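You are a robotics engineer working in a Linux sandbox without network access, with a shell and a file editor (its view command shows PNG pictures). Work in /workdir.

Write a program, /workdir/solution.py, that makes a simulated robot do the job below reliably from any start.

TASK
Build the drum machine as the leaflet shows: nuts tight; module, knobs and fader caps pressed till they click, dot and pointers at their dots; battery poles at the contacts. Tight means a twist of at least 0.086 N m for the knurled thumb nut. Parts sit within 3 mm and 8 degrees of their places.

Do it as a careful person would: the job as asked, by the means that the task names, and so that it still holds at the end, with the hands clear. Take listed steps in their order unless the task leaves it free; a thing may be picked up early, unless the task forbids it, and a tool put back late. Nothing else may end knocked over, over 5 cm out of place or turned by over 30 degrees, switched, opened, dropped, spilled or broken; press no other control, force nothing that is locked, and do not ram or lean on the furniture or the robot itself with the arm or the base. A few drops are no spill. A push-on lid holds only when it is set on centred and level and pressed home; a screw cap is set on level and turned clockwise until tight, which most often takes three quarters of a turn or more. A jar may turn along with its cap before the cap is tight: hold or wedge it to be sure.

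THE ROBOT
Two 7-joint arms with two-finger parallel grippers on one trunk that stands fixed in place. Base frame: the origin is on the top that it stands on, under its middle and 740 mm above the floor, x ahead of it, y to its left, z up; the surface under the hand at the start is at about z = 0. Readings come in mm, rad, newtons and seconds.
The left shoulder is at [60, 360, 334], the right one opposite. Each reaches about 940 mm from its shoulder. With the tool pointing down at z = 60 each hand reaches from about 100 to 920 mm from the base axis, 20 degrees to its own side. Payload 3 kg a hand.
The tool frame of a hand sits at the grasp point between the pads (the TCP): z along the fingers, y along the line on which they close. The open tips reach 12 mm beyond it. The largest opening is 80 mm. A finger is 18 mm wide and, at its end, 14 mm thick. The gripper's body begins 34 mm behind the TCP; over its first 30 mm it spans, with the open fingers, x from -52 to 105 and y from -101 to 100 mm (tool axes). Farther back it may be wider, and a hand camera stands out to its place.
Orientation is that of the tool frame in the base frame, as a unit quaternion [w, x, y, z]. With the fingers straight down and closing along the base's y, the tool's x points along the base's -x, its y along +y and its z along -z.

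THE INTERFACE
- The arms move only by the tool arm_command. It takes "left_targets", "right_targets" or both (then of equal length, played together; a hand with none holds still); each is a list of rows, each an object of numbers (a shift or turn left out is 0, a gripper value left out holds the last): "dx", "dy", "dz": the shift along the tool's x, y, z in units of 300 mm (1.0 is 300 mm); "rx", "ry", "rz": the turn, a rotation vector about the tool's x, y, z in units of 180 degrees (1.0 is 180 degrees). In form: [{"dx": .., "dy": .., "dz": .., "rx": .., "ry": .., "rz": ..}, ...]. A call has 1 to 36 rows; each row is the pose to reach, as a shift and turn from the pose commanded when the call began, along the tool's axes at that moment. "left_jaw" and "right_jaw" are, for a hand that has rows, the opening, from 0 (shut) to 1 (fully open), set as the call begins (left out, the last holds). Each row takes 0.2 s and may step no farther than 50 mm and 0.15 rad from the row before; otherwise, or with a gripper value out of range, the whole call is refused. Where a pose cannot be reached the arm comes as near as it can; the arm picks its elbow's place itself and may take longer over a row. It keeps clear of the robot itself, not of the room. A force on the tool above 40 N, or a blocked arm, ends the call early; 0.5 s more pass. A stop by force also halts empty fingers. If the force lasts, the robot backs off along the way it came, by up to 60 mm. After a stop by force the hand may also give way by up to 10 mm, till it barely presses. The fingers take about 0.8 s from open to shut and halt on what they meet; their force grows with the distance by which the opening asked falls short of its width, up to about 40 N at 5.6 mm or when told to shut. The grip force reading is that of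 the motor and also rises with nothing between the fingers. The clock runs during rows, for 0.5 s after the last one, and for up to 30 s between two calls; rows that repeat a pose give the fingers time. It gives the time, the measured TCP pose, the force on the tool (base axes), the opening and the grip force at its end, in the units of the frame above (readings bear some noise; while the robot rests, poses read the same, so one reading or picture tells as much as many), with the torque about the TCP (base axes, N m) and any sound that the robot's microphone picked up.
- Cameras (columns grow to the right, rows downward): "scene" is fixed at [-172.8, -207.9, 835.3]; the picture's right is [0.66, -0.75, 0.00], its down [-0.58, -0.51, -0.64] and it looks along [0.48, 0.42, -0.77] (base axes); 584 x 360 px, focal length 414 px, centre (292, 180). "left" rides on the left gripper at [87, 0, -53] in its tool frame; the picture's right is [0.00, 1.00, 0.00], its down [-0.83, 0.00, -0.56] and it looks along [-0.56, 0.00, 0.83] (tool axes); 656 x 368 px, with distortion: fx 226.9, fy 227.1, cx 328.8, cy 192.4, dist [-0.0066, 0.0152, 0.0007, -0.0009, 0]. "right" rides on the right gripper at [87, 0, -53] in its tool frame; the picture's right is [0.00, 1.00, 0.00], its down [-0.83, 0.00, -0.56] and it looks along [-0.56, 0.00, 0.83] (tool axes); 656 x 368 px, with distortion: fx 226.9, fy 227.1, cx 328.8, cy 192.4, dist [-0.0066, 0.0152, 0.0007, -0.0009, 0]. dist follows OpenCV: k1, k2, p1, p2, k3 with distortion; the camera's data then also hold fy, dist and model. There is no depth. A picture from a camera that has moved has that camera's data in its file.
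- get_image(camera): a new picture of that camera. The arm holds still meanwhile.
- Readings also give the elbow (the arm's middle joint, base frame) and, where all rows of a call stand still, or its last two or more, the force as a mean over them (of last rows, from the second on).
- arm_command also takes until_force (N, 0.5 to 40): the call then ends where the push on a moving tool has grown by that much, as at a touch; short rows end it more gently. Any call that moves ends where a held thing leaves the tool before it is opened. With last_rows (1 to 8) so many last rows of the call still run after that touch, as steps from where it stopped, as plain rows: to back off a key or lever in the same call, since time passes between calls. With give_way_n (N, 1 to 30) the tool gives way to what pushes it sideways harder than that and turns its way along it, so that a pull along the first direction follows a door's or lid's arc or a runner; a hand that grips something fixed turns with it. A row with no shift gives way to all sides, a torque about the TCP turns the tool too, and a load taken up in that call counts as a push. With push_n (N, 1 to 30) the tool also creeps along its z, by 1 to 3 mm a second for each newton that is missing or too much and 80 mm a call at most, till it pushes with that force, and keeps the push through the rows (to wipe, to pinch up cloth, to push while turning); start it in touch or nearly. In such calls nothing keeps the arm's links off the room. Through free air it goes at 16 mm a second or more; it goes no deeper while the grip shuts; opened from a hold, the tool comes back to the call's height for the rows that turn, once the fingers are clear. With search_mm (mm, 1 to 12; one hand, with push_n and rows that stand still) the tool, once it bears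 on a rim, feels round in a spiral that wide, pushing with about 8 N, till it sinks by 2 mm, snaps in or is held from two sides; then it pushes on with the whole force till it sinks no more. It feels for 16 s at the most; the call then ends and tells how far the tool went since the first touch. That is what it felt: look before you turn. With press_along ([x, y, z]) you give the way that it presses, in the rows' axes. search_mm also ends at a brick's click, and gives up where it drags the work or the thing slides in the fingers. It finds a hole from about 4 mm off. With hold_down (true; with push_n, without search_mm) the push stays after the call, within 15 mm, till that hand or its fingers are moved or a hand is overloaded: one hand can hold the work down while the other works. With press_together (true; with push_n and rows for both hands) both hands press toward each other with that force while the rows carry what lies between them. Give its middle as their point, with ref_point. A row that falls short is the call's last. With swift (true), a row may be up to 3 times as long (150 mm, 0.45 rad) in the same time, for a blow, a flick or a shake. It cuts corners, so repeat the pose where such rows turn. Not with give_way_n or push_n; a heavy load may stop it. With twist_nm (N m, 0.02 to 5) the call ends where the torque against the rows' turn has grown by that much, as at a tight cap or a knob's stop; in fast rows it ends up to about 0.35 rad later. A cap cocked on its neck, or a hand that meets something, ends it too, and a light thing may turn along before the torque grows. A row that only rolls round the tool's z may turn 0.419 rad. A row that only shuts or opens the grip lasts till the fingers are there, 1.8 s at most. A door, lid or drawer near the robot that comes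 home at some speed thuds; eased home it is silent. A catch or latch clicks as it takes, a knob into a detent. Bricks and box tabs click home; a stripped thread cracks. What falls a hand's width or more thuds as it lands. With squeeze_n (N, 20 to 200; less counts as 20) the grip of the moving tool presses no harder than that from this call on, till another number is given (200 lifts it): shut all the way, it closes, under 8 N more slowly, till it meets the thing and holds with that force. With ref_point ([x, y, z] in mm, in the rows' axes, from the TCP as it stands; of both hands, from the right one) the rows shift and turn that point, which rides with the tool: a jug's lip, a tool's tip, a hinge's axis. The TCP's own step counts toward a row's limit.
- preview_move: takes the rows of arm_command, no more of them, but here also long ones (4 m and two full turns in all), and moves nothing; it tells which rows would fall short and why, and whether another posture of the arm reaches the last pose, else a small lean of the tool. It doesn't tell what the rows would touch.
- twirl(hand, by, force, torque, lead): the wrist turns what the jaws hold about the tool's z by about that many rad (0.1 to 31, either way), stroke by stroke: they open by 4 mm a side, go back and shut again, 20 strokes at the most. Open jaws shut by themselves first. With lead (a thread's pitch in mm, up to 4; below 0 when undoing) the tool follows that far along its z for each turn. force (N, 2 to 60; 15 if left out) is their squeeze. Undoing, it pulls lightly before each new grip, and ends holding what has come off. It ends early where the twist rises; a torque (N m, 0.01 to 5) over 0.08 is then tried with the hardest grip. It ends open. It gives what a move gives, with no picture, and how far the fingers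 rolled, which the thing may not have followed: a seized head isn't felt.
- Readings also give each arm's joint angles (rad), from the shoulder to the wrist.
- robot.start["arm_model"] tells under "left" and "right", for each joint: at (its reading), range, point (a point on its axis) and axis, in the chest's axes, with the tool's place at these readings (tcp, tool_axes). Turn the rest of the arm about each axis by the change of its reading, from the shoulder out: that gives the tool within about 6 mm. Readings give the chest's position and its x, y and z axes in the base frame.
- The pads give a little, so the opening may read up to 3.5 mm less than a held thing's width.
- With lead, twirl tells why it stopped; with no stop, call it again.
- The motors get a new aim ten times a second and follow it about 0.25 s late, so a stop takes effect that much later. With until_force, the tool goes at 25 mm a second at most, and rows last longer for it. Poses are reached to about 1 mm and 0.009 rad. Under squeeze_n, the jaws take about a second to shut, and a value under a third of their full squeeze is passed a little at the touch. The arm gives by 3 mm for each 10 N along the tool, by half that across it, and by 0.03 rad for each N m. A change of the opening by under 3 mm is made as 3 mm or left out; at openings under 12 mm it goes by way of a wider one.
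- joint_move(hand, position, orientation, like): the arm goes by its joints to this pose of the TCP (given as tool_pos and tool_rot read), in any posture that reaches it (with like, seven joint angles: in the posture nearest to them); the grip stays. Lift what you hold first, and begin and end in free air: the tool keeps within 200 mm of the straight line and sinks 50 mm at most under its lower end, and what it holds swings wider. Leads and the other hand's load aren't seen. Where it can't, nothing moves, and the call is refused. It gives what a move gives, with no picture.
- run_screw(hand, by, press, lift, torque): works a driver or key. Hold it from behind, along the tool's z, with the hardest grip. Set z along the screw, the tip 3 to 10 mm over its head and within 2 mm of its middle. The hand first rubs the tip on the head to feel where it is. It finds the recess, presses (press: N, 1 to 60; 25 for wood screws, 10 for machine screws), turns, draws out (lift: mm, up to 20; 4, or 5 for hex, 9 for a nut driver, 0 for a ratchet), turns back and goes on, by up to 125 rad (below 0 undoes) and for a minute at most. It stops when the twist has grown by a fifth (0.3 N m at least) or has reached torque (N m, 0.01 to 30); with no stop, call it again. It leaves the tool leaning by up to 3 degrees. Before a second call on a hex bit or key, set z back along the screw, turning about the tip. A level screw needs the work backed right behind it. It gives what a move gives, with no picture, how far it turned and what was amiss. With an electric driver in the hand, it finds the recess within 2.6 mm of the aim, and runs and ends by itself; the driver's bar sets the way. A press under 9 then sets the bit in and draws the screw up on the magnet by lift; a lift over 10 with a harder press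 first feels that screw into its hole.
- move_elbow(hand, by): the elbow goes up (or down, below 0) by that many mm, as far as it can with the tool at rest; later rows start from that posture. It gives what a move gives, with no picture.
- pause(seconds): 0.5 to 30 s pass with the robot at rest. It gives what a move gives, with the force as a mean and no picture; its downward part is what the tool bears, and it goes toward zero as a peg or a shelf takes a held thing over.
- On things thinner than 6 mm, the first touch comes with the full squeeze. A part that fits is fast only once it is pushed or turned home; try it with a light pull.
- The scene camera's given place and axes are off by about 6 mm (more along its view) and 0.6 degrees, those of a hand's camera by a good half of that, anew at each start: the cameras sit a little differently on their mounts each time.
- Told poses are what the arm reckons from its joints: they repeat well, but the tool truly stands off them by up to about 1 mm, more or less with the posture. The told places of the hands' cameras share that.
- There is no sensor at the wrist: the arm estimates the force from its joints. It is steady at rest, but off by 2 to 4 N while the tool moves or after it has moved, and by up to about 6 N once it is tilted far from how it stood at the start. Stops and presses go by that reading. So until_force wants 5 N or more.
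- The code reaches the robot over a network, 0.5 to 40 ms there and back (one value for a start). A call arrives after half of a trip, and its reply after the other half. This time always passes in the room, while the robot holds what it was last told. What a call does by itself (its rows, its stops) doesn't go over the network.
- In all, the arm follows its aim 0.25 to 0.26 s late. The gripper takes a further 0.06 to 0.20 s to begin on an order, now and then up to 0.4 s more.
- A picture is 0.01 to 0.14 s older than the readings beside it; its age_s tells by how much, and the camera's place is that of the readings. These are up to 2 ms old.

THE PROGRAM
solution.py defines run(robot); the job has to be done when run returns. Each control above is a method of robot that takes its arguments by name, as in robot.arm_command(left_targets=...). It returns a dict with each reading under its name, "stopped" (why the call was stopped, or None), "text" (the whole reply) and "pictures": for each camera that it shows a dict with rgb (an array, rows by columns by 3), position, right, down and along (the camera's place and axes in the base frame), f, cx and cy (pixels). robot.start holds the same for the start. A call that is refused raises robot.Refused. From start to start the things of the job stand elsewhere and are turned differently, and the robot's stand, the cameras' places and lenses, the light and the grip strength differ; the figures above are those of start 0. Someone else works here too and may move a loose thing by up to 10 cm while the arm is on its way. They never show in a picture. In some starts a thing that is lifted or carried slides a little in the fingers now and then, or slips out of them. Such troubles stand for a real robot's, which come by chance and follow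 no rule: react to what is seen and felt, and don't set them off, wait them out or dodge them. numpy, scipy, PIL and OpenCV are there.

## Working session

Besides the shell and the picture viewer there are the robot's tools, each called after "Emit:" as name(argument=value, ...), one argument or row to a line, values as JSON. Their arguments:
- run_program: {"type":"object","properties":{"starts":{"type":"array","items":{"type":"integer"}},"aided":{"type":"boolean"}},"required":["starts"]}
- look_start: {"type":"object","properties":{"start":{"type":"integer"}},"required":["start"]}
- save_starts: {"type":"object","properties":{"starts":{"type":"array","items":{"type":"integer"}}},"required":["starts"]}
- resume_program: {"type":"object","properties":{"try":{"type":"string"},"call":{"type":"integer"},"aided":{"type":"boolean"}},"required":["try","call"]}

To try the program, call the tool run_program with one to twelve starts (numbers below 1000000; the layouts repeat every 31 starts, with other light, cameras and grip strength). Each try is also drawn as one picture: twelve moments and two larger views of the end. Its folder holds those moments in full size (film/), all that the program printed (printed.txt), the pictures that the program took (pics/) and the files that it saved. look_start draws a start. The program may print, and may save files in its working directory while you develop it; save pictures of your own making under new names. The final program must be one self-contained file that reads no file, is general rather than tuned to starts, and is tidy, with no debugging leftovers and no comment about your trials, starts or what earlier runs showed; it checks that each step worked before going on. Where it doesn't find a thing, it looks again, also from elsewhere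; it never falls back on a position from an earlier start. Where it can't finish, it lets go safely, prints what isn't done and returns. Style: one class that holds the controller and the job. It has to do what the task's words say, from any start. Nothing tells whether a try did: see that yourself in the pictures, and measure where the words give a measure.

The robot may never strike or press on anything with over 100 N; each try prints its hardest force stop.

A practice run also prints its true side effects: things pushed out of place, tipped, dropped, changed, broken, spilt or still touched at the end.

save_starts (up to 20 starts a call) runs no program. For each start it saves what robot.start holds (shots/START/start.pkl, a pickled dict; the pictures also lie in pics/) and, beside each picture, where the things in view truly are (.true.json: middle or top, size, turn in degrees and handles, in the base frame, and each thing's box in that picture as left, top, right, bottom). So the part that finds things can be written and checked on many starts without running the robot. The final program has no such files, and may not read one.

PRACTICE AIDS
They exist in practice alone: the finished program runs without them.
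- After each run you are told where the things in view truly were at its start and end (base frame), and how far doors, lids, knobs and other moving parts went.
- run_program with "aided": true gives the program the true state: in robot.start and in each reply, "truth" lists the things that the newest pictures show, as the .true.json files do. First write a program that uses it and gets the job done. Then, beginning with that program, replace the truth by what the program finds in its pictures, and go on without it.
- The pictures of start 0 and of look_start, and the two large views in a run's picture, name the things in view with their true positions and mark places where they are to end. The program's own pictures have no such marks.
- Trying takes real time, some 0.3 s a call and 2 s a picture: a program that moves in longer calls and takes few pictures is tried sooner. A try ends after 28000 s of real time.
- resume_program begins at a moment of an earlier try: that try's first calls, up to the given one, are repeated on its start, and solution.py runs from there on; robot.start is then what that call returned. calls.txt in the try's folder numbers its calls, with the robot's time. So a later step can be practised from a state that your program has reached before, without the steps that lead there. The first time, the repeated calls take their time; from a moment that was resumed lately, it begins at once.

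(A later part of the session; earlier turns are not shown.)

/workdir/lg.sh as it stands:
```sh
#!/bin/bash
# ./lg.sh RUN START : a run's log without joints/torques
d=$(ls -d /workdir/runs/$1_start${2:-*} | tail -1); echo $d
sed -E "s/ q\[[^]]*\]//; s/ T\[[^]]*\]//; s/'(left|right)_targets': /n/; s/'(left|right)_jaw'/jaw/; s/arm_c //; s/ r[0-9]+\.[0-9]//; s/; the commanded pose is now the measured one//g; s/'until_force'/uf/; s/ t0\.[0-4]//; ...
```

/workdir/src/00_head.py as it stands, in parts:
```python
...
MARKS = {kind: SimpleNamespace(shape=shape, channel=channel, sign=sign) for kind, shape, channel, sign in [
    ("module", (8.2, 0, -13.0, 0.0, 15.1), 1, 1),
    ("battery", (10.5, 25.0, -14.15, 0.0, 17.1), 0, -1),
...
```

```bash
cd /workdir && sed -i 's/("module", (8.2, 0, -13.0, 0.0, 15.1), 1, 1)/("module", (7.8, 0, -13.35, 0.0, 15.1), 1, 1)/' src/00_head.py; ./lg.sh 041 101 | awk '/^STEP 16 /{f=1} /^STEP 17 /{f=0} f' | grep -v 'MOVED' | grep -v '{n1} ->' | awk '/seat knob/{f=1} f' | cut -c1-150 | head -60; echo ====;  ./lg.sh 041 101 | awk '/^STEP 9 /{f=1} /^STEP 10 /{f=0} f' | grep -v '^ fit' | grep -v '{n1} ->' | cut -c1-150 | head -24;  echo ====;  ./lg.sh 041 101 | awk '/^STEP 5 /{f=1} /^STEP 6 /{f=0} f' | grep -v '^ fit' | grep -v '{n1} ->' | cut -c1-150 | head -24
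```

```text
 #573 pic 111 right seat knob
 fit 2 3 [381.04 -141.63 74.3 ] y-88.4 d [-0.25 -0.27 0.45 0.02 0.01 10.64] 26 0.74
 fit 1 3 [380.99 -141.69 74.15] y-89.9 d [-0.05 -0.06 -0.15 -0. -0. -1.49] 17 0.74
 HOLD knob [0.04 0.04 -0.7 0. 0. 1.15]
 fit 2 3 [313.3 -85.54 0. ] y-91.3 d [-0.95 0.79 0. 0. 0. -0.13] 136 0.83
 fit 1 6 [313.3 -85.53 -0. ] y-91.3 d [0. 0.01 -0. 0.02 0.01 -0.01] 107 1.0
 #574 r {uf: 12, n3} -> [381.1 -141.8 73.1] y-44.2 F[-1.4, -1.2, -0.9] w18.2 g35.9 t1087 
 ALIGNED [-0.19 0.05 -0.37 0.05 -0.1 0.02]
 #575 r {uf: 9, n8} -> [381.1 -141.9 58. ] y-44.2 F[-0.8, 0.9, 0.1] w18.2 g35.8 t1089 
 INSERTED knob foot-rest -0.0 off [0.19 -0.15 1.27 -0.05 0.1 -0.02]
 #576 pic 112 right point knob
 fit 2 3 [380.48 -140.98 41.5 ] y-96.2 d [-0.07 -0.08 0.25 0.01 0. 3.11] 26 0.72
 fit 1 3 [380.48 -140.98 41.3 ] y-101.7 d [0. 0. -0.19 -0.01 -0. -5.45] 19 0.83
 HOLD knob [0.28 0.29 0.06 -0.02 -0.01 -10.34]
 #577 r {n4} -> [381. -141.6 58. ] y-33.7 F[-1.3, -0.6, -1.3] w18.2 g35.9 t1090 
 #578 pic 113 right point knob
 fit 2 3 [380.19 -140.9 41.31] y-91.1 d [-0.06 -0.09 0.51 0. 0.01 4.19] 25 0.69
 fit 1 3 [380.2 -140.89 41.17] y-95.8 d [0.01 0.02 -0.14 -0. -0.01 -4.7 ] 16 0.7
 HOLD knob [-0.05 -0.07 -0.13 -0. -0.01 -4.5 ]
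 #579 r {n3} -> [381. -141.5 57.9] y-29.2 F[-0.5, -0.5, -1.6] w18.2 g35.5 t1092 
 #580 pic 114 right point knob
 fit 2 3 [380.21 -140.79 41.2 ] y-74.7 d [0.02 0.03 0.13 -0.01 -0. 4.53] 24 0.67
 fit 1 3 [380.2 -140.81 41.13] y-75.4 d [-0.01 -0.02 -0.07 0. 0. -0.68] 17 0.74
 HOLD knob [0.01 0.02 0.06 -0.04 -0. 15.85]
 #581 r {n5} -> [380.8 -142.3 57.9] y-45.3 F[-0.2, 1.7, 0.1] w18.2 g36.4 t1093 
TROUBLE attempt the knob does not turn to its dot @ ['_point', '_point']
 #582 r {n1, jaw: 23.2} -> [381. -142.4 56.8] y-45.3 F[0.1, 1.3, -0.5] w23.1 g0.1 t1094 
 #583 r {n4} -> [380.7 -142.1 97.4] y-45.3 F[-0.4, 0.8, -2.0] w23.1 g0.1 t1096 
STEP 16 knob teal t1096 real 1765 call 583
REGRIP
 #584 joint r {} -> [380. -141.4 92.2] y53.7 F[-1.5, -0.8, -1.2] w23.1 g0.1 t1099 
 #586 pic 115 right regrip knob
 fit 2 3 [313.11 -85.01 0. ] y-91.2 d [-0.19 0.52 0. 0. 0. 0.11] 167 0.82
 fit 1 6 [313.09 -85.21 0.06] y-91.2 d [-0.02 -0.2 0.06 0.04 -0.02 -0.01] 101 0.93
 fit 2 3 [380.29 -140.95 41.04] y-100.8 d [0.38 -0.28 0. -0. -0. 2.44] 38 0.81
 fit 1 3 [380.31 -140.97 40.92] y-99.2 d [0.03 -0.02 -0.11 -0. -0. 1.58] 23 1.0
 ONSEAT knob [0.4 -0.29 0.89 0. 0.01 -7.98]
 #587 r {uf: 12, n4, jaw: 24.3} -> [380.3 -141.3 57.9] y46.1 F[-1.2, -1.1, -2.5] w23.1 g0.1 t1102 
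 #588 r {'squeeze_n': 200, n1, jaw: 0.0} -> [380.3 -141.3 57.9] y46.1 F[-1.0, -0.7, -2.3] w18.2 g35.7 t1103 
 #589 pic 116 right grasp knob
 fit 2 3 [379.92 -141.14 41.4 ] y-101.6 d [-0.41 -0.6 0.86 0. 0. -6.4 ] 27 0.75
 fit 1 3 [379.96 -141.11 41.33] y-101.3 d [0.04 0.04 -0.07 -0. -0. 0.28] 20 0.87
 HELD [0.11 0.37 16.57] y147.4
 #590 pic 117 right point knob
 fit 2 3 [379.96 -141.11 41.41] y-101.3 d [0. -0. 0.57 0. 0.01 -7.95] 27 0.75
 fit 1 3 [379.99 -141.14 41.31] y-99.0 d [0.03 -0.03 -0.09 -0. -0. 2.3 ] 21 0.91
 HOLD knob [0.03 -0.03 -0.02 -0. -0. 2.35]
 #591 r {n4} -> [380.3 -141.3 57.9] y53.7 F[-0.1, -0.4, -2.0] w18.2 g35.7 t1105 
 #592 pic 118 right point knob
 fit 2 3 [379.9 -141.13 41.47] y-91.6 d [0.34 -0.25 0.16 0. 0. -0.36] 27 0.75
 fit 1 3 [379.93 -141.15 41.38] y-89.5 d [0.02 -0.02 -0.09 -0. -0. 2.12] 21 0.91
 HOLD knob [-0.04 0.03 0.07 -0. -0. 1.76]
 POINTED [54.47 68.03 41.35] y1.7
 #593 r {'push_n': 24, n10} -> [380.9 -140.6 54.8] y53.9 F[-3.5, -3.7, 22.4] w18.2 g36.1 t1107 heard: snap
 #594 r {n1, jaw: 24.2} -> [380.8 -140.7 54.7] y53.9 F[-0.1, -0.3, -1.5] w24.1 g0.0 t1109 
 #595 r {n4} -> [379.6 -141. 88. ] y53.4 F[-1.3, -0.5, 0.0] w24.1 g0.1 t1111 
 #596 pic 119 right verify knob
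 fit 2 3 [313.18 -85.11 0. ] y-91.4 d [0.09 0.1 0. 0. 0. -0.17] 153 0.74
 fit 1 6 [313.02 -85.55 0.12] y-91.3 d [-0.16 -0.44 0.12 0.06 -0.02 0.11] 101 0.9
 fit 2 3 [379.89 -141.19 40.04] y-92.2 d [0.12 -0.09 0.46 0. 0. -0.95] 36 0.77
====
STEP 9 nut yellow t454 real 574 call 285
 HOVER right [581.05 -409.64 0. ] y-0.0 grip [0. 0. 15.] y120.0 t0.0 w 29 cost 0.3
 #286 joint r {} -> [513.5 -404.1 216.5] y113.8 F[-0.6, 0.7, -1.5] w25.7 g0.0 t458 
 #287 joint r {} -> [581.4 -409.9 89.6] y120.1 F[0.3, -0.1, -1.9] w25.7 g0.0 t460 
 #289 pic 67 right hover nut
NEW knob black [543.35 -313.9 ] 0.61
 #290 r {uf: 12, n4, jaw: 29.4} -> [580.7 -409.4 15.3] y120.1 F[-1.1, 0.6, -0.3] w29.7 g0.0 t465 
 #291 r {'squeeze_n': 200, n1, jaw: 0.0} -> [580.7 -409.4 15.5] y120.1 F[-0.9, 0.5, 0.4] w17.2 g36.5 t466 
 #292 pic 68 right grasp nut
 HELD [0.52 0.4 15.53] y120.1
 #293 r {n2} -> [580.7 -409.9 89.7] y120.1 F[-1.5, 0.9, -1.9] w17.2 g36.0 t467 
TROUBLE attempt the right hand has no clear way @ ['_deliver', '_deliver', '_view_from', '_travel', '_route']
 #294 r {n3} -> [580.5 -409.2 120. ] y120.1 F[-1.0, 1.3, 1.3] w17.2 g36.0 t472 
STEP 9 nut yellow t472 real 596 call 294
 #295 joint r {} -> [497.9 -399.5 251.2] y112.6 F[-0.8, 1.2, -0.8] w17.2 g36.3 t475 
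 #296 joint r {} -> [387.9 4.6 90.4] y179.1 F[1.4, 0.2, -2.1] w17.2 g36.2 t477 
 #298 pic 69 right seat nut
 HOLD nut [0.01 0.42 0.72 0. 0. 0. ]
 #299 r {uf: 12, n3} -> [388.8 4. 65.9] y179.0 F[-0.4, 0.1, 0.7] w17.2 g36.7 t480 
 ALIGNED [-0.02 -0.16 0.19 0.15 0.1 -0.01]
 #300 r {uf: 9, n5} -> [388.9 3.6 58.9] y179.0 F[0.1, 0.8, 0.6] w16.8 g35.7 t481 STOP stopped in row 5 (right hand): TOUCH 
 INSERTED nut foot-rest 0.3 off [0.12 -0.24 4.81 -0.26 -0.09 0.01]
 #301 r {n1, jaw: 26.4} -> [388.8 3.6 58.8] y179.0 F[0.1, 0.6, 0.3] w27.1 g0.1 t482 
 #303 r {'squeeze_n': 20, n11, jaw: 0.0} -> [388.5 3.9 56.1] y-31.3 F[-1.9, 2.0, -0.2] w16.8 g19.0 t486 
====
STEP 5 pad red t302 real 359 call 183
 HOVER right [156.86 -498. -0. ] y60.0 grip [-12.63 12. 20.18] y180.0 t48.0 w 64 cost 15.3
 #184 joint r {} -> [279.2 -526.6 385.7] y-25.0 F[1.8, 2.6, -0.4] w32.7 g0.0 t309 
 #185 joint r {} -> [112.3 -550.7 95.8] y-120.1 t47.9 F[0.6, -1.3, 1.0] w32.7 g0.0 t311 
 #187 pic 45 right hover pad
 HOVER right [157.85 -498.13 0. ] y64.4 grip [-8.62 12. 24.63] y180.0 t48.0 w 64 cost 17.2
 #188 joint r {} -> [119.6 -550.6 99.6] y-115.7 t47.8 F[1.1, 0.8, -0.2] w32.7 g0.0 t316 
 #190 pic 46 right hover pad
 #191 r {uf: 12, n5, jaw: 64.0} -> [143.4 -500.1 24.8] y-115.8 t47.9 F[-0.7, -1.1, 0.8] w63.7 g0.0 t322 
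 #192 r {'squeeze_n': 200, n1, jaw: 0.0} -> [143.4 -500.3 25. ] y-115.7 t47.8 F[0.7, -1.3, 0.8] w27.7 g36.2 t323 
 #193 pic 47 right grasp pad
 HELD [-8.62 0.21 26.47] y-180.0 t47.8
 #194 r {n3} -> [118.5 -550.4 100.1] y-115.8 t47.8 F[0.8, -0.8, 1.4] w27.7 g36.6 t324 
RELAY right pad
TROUBLE attempt there is no room to set the pad down @ ['_fetch', '_set_down', '_set_down']
STEP 5 pad red t324 real 388 call 194
 #195 joint r {} -> [48.5 -550.2 145.1] y-115.9 t47.8 F[-0.1, 0.6, -1.2] w27.7 g36.2 t326 
 #196 joint r {} -> [309.4 -413.9 286.5] y-23.7 F[-0.4, 0.2, -0.8] w27.7 g36.1 t329 
 #197 joint r {} -> [248.8 0.7 101.9] y89.2 t47.6 F[-0.4, 0.2, -1.6] w27.7 g36.3 t332 
 #199 pic 48 right seat pad
 HOLD pad [0.11 -0. 2.04 -0. 0. -0. ]
 #200 r {uf: 12, n3} -> [249.1 -34.2 64.5] y89.0 t47.6 F[1.4, -0.1, -1.8] w27.7 g35.9 t337 
 #201 r {uf: 9, n5} -> [249.2 -34.2 56.4] y89.0 t47.6 F[-0.1, 1.2, -0.8] w27.7 g36.2 t338 
 INSERTED pad foot-rest -0.4 off [0.63 -0.04 4.11 0.18 -0.11 0.03]
```

```bash
cd /workdir && ls && ls src dev && wc -l src/*.py && cat build.sh
```

```text
__pycache__
build.sh
dev
dg.sh
lg.sh
pics
runs
shots
sm.sh
solution.py
src
start0
tmp
dev:
base.py
e1.py
e10.py
e11.py
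e12.py
e13.py
e14.py
e15.py
e16.py
e17.py
e18.py
e19.py
e2.py
e20.py
e21.py
e22.py
e3.py
e4.py
e5.py
e6.py
e7.py
e8.py
e9.py
full.py
which.py
xlib.py

src:
00_head.py
10_geom.py
20_kin.py
25_room.py
30_motion.py
35_travel.py
40_vision.py
45_case.py
48_find.py
50_survey.py
55_plan.py
60_watch.py
65_handle.py
68_stray.py
70_job.py
99_run.py
   179 src/00_head.py
    69 src/10_geom.py
    80 src/20_kin.py
    75 src/25_room.py
    69 src/30_motion.py
   222 src/35_travel.py
   166 src/40_vision.py
    61 src/45_case.py
   232 src/48_find.py
    84 src/50_survey.py
   199 src/55_plan.py
   142 src/60_watch.py
   184 src/65_handle.py
   153 src/68_stray.py
   200 src/70_job.py
     3 src/99_run.py
  2118 total
#!/bin/bash
# ./build.sh            -> final solution.py ; ./build.sh dev/x.py -> practice build with logging
cd /workdir
if [ -z "$1" ]; then cat src/[0-9]*.py > solution.py; else cat src/[0-9]*.py dev/base.py "$@" > solution.py; fi
cat src/[0-9]*.py > tmp/core.py
python3 -m py_compile solution.py && wc -l solution.py
```

```bash
cd /workdir && cat src/00_head.py src/10_geom.py
```

```text
"""Builds the drum machine kit with two arms, from their cameras and force readings alone.

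Lengths are in mm, joint angles in rad and yaws in degrees. A pose is a 4x4 matrix in the base
frame. The case's frame lies on the table under its middle, with x along the row of knobs and y
toward them; a part's frame lies under its middle and is parallel to the case's once it is fitted.
"""
from contextlib import contextmanager, suppress
from itertools import product
from types import SimpleNamespace

import cv2
import numpy as np
from scipy import ndimage
from scipy.optimize import least_squares
from scipy.sparse.csgraph import shortest_path
from scipy.spatial.transform import Rotation

HANDS = ("left", "right")
POINTING_DOWN = np.diag([-1.0, 1.0, -1.0, 1.0])
ON_TABLE = np.eye(6)[[0, 1, 5]]     # the twists that a standing thing can make
TIP = 12.0          # finger tips beyond the tool's origin
FINGER = 14.0       # thickness of a finger at its end
FULL_OPENING = 80.0
CAMERA = np.array([87.0, 0.0, -53.0])
GAMMA = 2.2         # of the pictures
SURVEY_HEIGHT = 440.0
SURVEY_SPOTS = {"left": [(230, 650), (440, 640), (650, 520), (650, 190), (400, 270), (170, 160)],
                "right": [(170, -140), (390, -60), (650, -120), (650, -430), (440, -400), (270, -520)]}

ROOM_GAP = 2.5      # least room to other things where a hand works
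WAY_GAP = 15.0      # and on its way there
ROBOT_GAP = 20.0    # least room to the robot's own body, to begin with
SWING_GAP = 55.0    # and what a move by the joints needs
GRIP_ROOM = 6.0     # between each open finger and the part that it is to take
CARRY_HEIGHT = 75.0     # of a carried part's foot: over all of the kit
LOW_CARRY_HEIGHT = 62.0     # close to its own shoulder, a hand cannot lift higher
SURE = 0.45         # the share of a model's edges that a picture has to show
UPRIGHT = 0.72      # and that of a small part's top, if it stands the right way up
FLIP = 8.0          # the cost of a posture with the wrist turned over; an easy one costs about 1
ATTEMPTS = 20       # at each step of the job

# The arm stretched upright, from the shoulder: elbow, wrist from the elbow, tool from the wrist.
UPPER_ARM = np.array([82.5, 0.0, 316.0])
FOREARM = np.array([-82.5, 0.0, 384.0])
WRIST = np.array([-88.0, 0.0, 207.0])

# Spheres that cover an arm and its hand, as (link, x, y, z, radius). Link 2 is placed from the
# shoulder, 3 from the elbow, 4 and 5 from the wrist and 6 is the tool's frame.
ARM_SPHERES = np.array(
    [(0, 0, y, 0, 58) for y in (-62, 62)] + [(2, 0, 0, z, 60) for z in (110, 210)]
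    + [(2, 82, y, 316, 58) for y in (-50, 50)] + [(3, -82, 0, z, 58) for z in (80, 150)]
    + [(4, 0, 55, -120, 42), (4, 0, 62, -10, 52), (5, 0, 0, 0, 52)]
    + [(6, 0, 0, -240, 48), (6, 0, 0, -185, 48), (6, 0, 0, -130, 53)] + [(6, 0, y, -66, 32) for y in (-72, -36, 0, 36, 72)]
    + [(6, 0, y, z, 16) for y in (-87, 87) for z in (-48, -85)]
    + [(6, -42, y, z, 15) for y in (-10, 10) for z in (-55, -75)] + [(6, 55, 0, -70, 20), (6, 92, 0, -66, 21)], float)
# Those of a shut finger, as (x, y, z, radius) in the tool's frame.
FINGER_SPHERES = np.array([(-4, 7, 5, 7.5), (4, 7, 5, 7.5), (0, 9, -7, 10), (0, 14, -22, 14)], float)
# The camera's post between the arms.
POST_SPHERES = np.array([(0, 0, 0, 53), (0, 0, 40, 46)]
                        + [(x, y, 91, 16) for x in range(-123, 58, 18) for y in (-14, 14)]
                        + [(-0.255 * z, 0, 100 + z, 22) for z in range(0, 900, 30)], float)

# The map of the room: its corner, cell size and extent, and the heights at which it is carved.
MAP_CORNER = np.array([-100.0, -1000.0])
MAP_CELL = 5.0
MAP_SHAPE = (200, 420)
MAP_LEVELS = np.r_[0:130:10, 140:300:20].astype(float)
LEAFLET_LEAN = 27.0

# The kit, in the case's frame.
SWITCHES = [(x, y) for y in (-18.0, -64.0) for x in (-43.0, 0.0, 43.0)]
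STUDS = [(-92.0, 75.0), (92.0, -75.0), (92.0, 75.0), (-92.0, -75.0)]
SHAFTS = [(x, 68.0) for x in (-54.0, -18.0, 18.0, 54.0)]
STEMS = [(-87.0, -13.0), (87.0, 12.0)]
SOCKET = (46.0, 29.0)
HOLDER = (-33.3, 29.0)
HANDLE = (0.0, 29.0)

# The job in the leaflet's order: each part's kind and colour, and where its foot is to be.
STEPS = [SimpleNamespace(kind=kind, colour=colour, seat=(*place, height)) for kind, colours, places, height in [
    ("module", ["purple"], [SOCKET], 17.2),
    ("battery", ["orange"], [HOLDER], 18.0),
    ("pad", ["blue", "yellow", "red", "red", "blue", "yellow"], SWITCHES, 28.0),
    ("plate", ["cream"], [(0.0, 0.0)], 36.0),
    ("nut", ["yellow"] * 4, STUDS, 39.0),
    ("knob", ["black", "teal", "black", "teal"], SHAFTS, 40.0),
    ("cap", ["orange"] * 2, STEMS, 40.0)] for colour, place in zip(colours, places)]

# How the parts are handled. tips: height of the finger tips over the foot. grips: yaws of the tool
# on the part. turn: degrees by which the part may sit turned. entry, rest: height of the foot where
# the part meets its seat, and where it is let go or pressed. push: newtons that make it click.
# free: by how much the jaws open to let go of it.
HANDLING = {kind: SimpleNamespace(tips=tips, grips=grips, turn=turn, entry=entry, rest=rest, push=push, free=free)
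            for kind, tips, grips, turn, entry, rest, push, free in [
                ("module", 7.5, (0, 180), 360, 24.0, 18.2, 24, 5.0),
                ("battery", 10.0, (0, 180), 360, 28.0, 18.0, 0, 3.8),
                ("pad", 11.0, (0, 90, 180, 270), 90, 36.0, 32.5, 0, 5.0),
                ("plate", 5.5, (0, 180), 360, 52.0, 36.0, 0, 8.0),
                ("nut", 3.0, range(0, 360, 30), 30, 47.0, 43.5, 0, 9.0),
                ("knob", 5.0, (35, 50, 130, 145, 215, 230, 310, 325), 360, 52.0, 41.3, 24, 6.0),
                ("cap", 3.0, (0, 90, 180, 270), 180, 49.0, 40.9, 14, 8.0)]}
FREE_RUN = 2400.0       # degrees that a nut may run down its stud before it bears
NUT_TORQUE = 0.13       # N m, half as much again as a tight nut needs
PITCH = 0.8

LEANS = (-34, -27, -20, -12, 0, 15, 30, 48)   # of the tool, to take a part that is hard to get at or to tip one over

# Solids as (length, width, foot, top, x, y, radius of the edges); a width of 0 makes a cylinder.
# Of the case, only the cheeks are fitted to pictures; "works" is all of it, for the fingers.
SOLIDS = {
    "pad": [(30.0, 30.0, 0.0, 17.6, 0, 0, 1.5), (34.0, 34.0, 0.0, 2.5, 0, 0, 0.3)],
    "nut": [(17.4, 0, 0.0, 12.0, 0, 0, 1.0)],
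    "knob": [(18.3, 0, 0.0, 16.8, 0, 0, 1.0)],
    "cap": [(20.0, 13.0, 0.0, 14.0, 0, 0, 1.0)],
    "module": [(39.7, 17.6, 5.5, 15.1, 0, 0, 0.7)],
    "battery": [(45.6, 25.6, 0.0, 17.1, 2.6, 0, 2.0)],
    "plate": [(207.7, 179.9, 0.0, 3.1, 0, 0, 0.0), (55.8, 17.8, 3.1, 17.7, *HANDLE, 0.0)],
    "case": [(11.6, 185.5, 0.0, 38.7, x, 0, 1.5) for x in (-111.2, 111.2)],
    "works": [(length, width, 0.0, top, x, y, 0.0) for length, width, top, places in [
        (234, 186, 13, [(0, 0)]), (12, 186, 39, [(-111, 0), (111, 0)]), (234, 6, 36, [(0, -90), (0, 90)]),
        (131, 88, 28, [(0, -43.5)]), (16, 16, 31, SWITCHES), (56, 33, 25, [HOLDER]), (38, 18, 22, [SOCKET]),
        (10, 72, 33, [(-87, 0), (87, 0)]), (3, 6, 49, STEMS), (15, 0, 31, SHAFTS), (6, 0, 52, SHAFTS),
        (7, 0, 47, STUDS)] for x, y in places],
}
# Colours beside the table's own, as (least hue, greatest hue, least saturation); see _tint.
COLOURS = {"red": (-12, 14, 0.7), "orange": (-55, 10, 0.3), "yellow": (-88, -51, 0.27), "blue": (95, 135, 0.35),
           "teal": (140, 181, 0.22), "purple": (45, 80, 0.33), "cream": (5, 55, 0.1)}
SHADOW_CAST = np.array([0.33, -0.94])   # the way in which the table's red and blue shift in shadows
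# The small parts: how many there are of each, and by how many degrees each can turn and look the same.
STOCK = {("module", "purple"): 1, ("battery", "orange"): 1, ("pad", "red"): 2, ("pad", "blue"): 2,
         ("pad", "yellow"): 2, ("nut", "yellow"): 4, ("knob", "black"): 2, ("knob", "teal"): 2, ("cap", "orange"): 2}
SYMMETRY = {"pad": 90, "cap": 180, "module": 180, "battery": 180, "nut": 0, "knob": 0}
# The marks on the parts' tops, as (length, width, x, y, z), with the colour channel that shows
# each best and whether it is brighter (1) or darker (-1) there than the part.
MARKS = {kind: SimpleNamespace(shape=shape, channel=channel, sign=sign) for kind, shape, channel, sign in [
    ("module", (7.8, 0, -13.35, 0.0, 15.1), 1, 1),
    ("battery", (10.5, 25.0, -14.15, 0.0, 17.1), 0, -1),
    ("nut", (5.0, 0, 0.0, 0.0, 12.0), 0, -1),
    ("knob", (2.8, 10.0, 0.0, 5.0, 17.2), 0, 1),
    ("cap", (18.4, 2.0, 0.0, 0.0, 14.1), 2, 1)]}
BATTERY_LENGTH = 48.4   # with its poles
# The case with all that it may come to hold.
BULK = {"case": [(234.0, 186.0, 0.0, 39.0, 0, 0, 0.0), (202.0, 168.0, 39.0, 54.0, 0, 0, 0.0),
                 (127.0, 19.0, 54.0, 57.0, 0, 68.0, 0.0)]}


class DrumMachineBuilder:
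    """The controller of the two arms and the assembly job."""

    class Trouble(Exception):
        """A step did not work out."""

    def __init__(self, robot):
        self.robot = robot
        self.state = robot.start
        self.arms = {hand: self._read_arm(hand) for hand in HANDS}
        self.aim = {hand: self._tool(hand) for hand in HANDS}
        self.mount = {camera: np.zeros(6) for camera in (*HANDS, "scene")}
        self.held = dict.fromkeys(HANDS)
        self.lost = None
        self.barred = []
        self.leeway = 0.0
        self.berth = ROBOT_GAP
        self.gauged = None
        self.parked = set()
        self.clicked = False
        self.placed = None
        self.shaken = False
        self.run = 0.0
        self.misgivings = 0
        self.table_tint = {}
        self.case = None
        self.loose = []
        self.steps = list(STEPS)
        self.done = []
        self.wall = 700.0
        self.solid = np.ones((len(MAP_LEVELS), *MAP_SHAPE), bool)
        self.distances = np.zeros(self.solid.shape, np.float32)

    # ------------------------------------------------------------------ geometry

    @staticmethod
    def _pose(x=0.0, y=0.0, z=0.0, yaw=0.0, pitch=0.0):
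        pose = np.eye(4)
        pose[:3, :3] = Rotation.from_euler("ZY", [yaw, pitch], degrees=True).as_matrix()
        pose[:3, 3] = x, y, z
        return pose

    @classmethod
    def _down(cls, x, y, z, yaw=0.0, pitch=0.0):
        """A tool pose with the fingers down; at yaw 0 the camera is on the side of -x."""
        return cls._pose(x, y, z, yaw, pitch) @ POINTING_DOWN

    @staticmethod
    def _shifted(pose, x=0.0, y=0.0, z=0.0):
        pose = pose.copy()
        pose[:3, 3] += x, y, z
        return pose

    @staticmethod
    def _twisted(pose, twist):
        """The pose shifted by twist[:3] and turned about its origin by twist[3:] (degrees)."""
        pose = pose.copy()
        pose[:3, :3] = cv2.Rodrigues(np.radians(twist[3:6]))[0] @ pose[:3, :3]
        pose[:3, 3] += twist[:3]
        return pose

    @staticmethod
    def _between(start, end):
        """The twist, in base axes, that takes one pose to another."""
        turn = Rotation.from_matrix(end[:3, :3] @ start[:3, :3].T).as_rotvec(degrees=True)
        return np.r_[end[:3, 3] - start[:3, 3], turn]

    @staticmethod
    def _apply(pose, points):
        return np.asarray(points, float) @ pose[:3, :3].T + pose[:3, 3]

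    @staticmethod
    def _yaw(pose):
        return np.degrees(np.arctan2(-pose[0, 1], pose[1, 1]))

    @staticmethod
    def _ring(length, width, x=0.0, y=0.0, z=0.0):
        """Corners of a level rectangle, or of a circle if the width is 0, anticlockwise."""
        if width:
            flat = np.array([[1, -1], [1, 1], [-1, 1], [-1, -1]]) * [length / 2, width / 2]
        else:
            angles = np.linspace(0, 2 * np.pi, 24, endpoint=False)
            flat = np.c_[np.cos(angles), np.sin(angles)] * length / 2
        return np.c_[flat + [x, y], np.full(len(flat), z)]

    @classmethod
    def _corners(cls, *solids):
        return np.vstack([cls._ring(length, width, x, y, z)
                          for length, width, foot, top, x, y, _ in solids for z in (foot, top)])

    @staticmethod
    def _along(ring, spacing, margin=0.0):
        """Points on a closed polygon with their directions, as rows of six numbers."""
        rows = []
        for start, end in zip(ring, np.roll(ring, -1, axis=0)):
            length = np.linalg.norm(end - start)
            count = max(1, int((length - 2 * margin) / spacing))
            steps = margin + (np.arange(count) + 0.5) * (length - 2 * margin) / count
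            way = (end - start) / length
            rows.append(np.c_[start + steps[:, None] * way, np.tile(way, (count, 1))])
        return np.vstack(rows)
```

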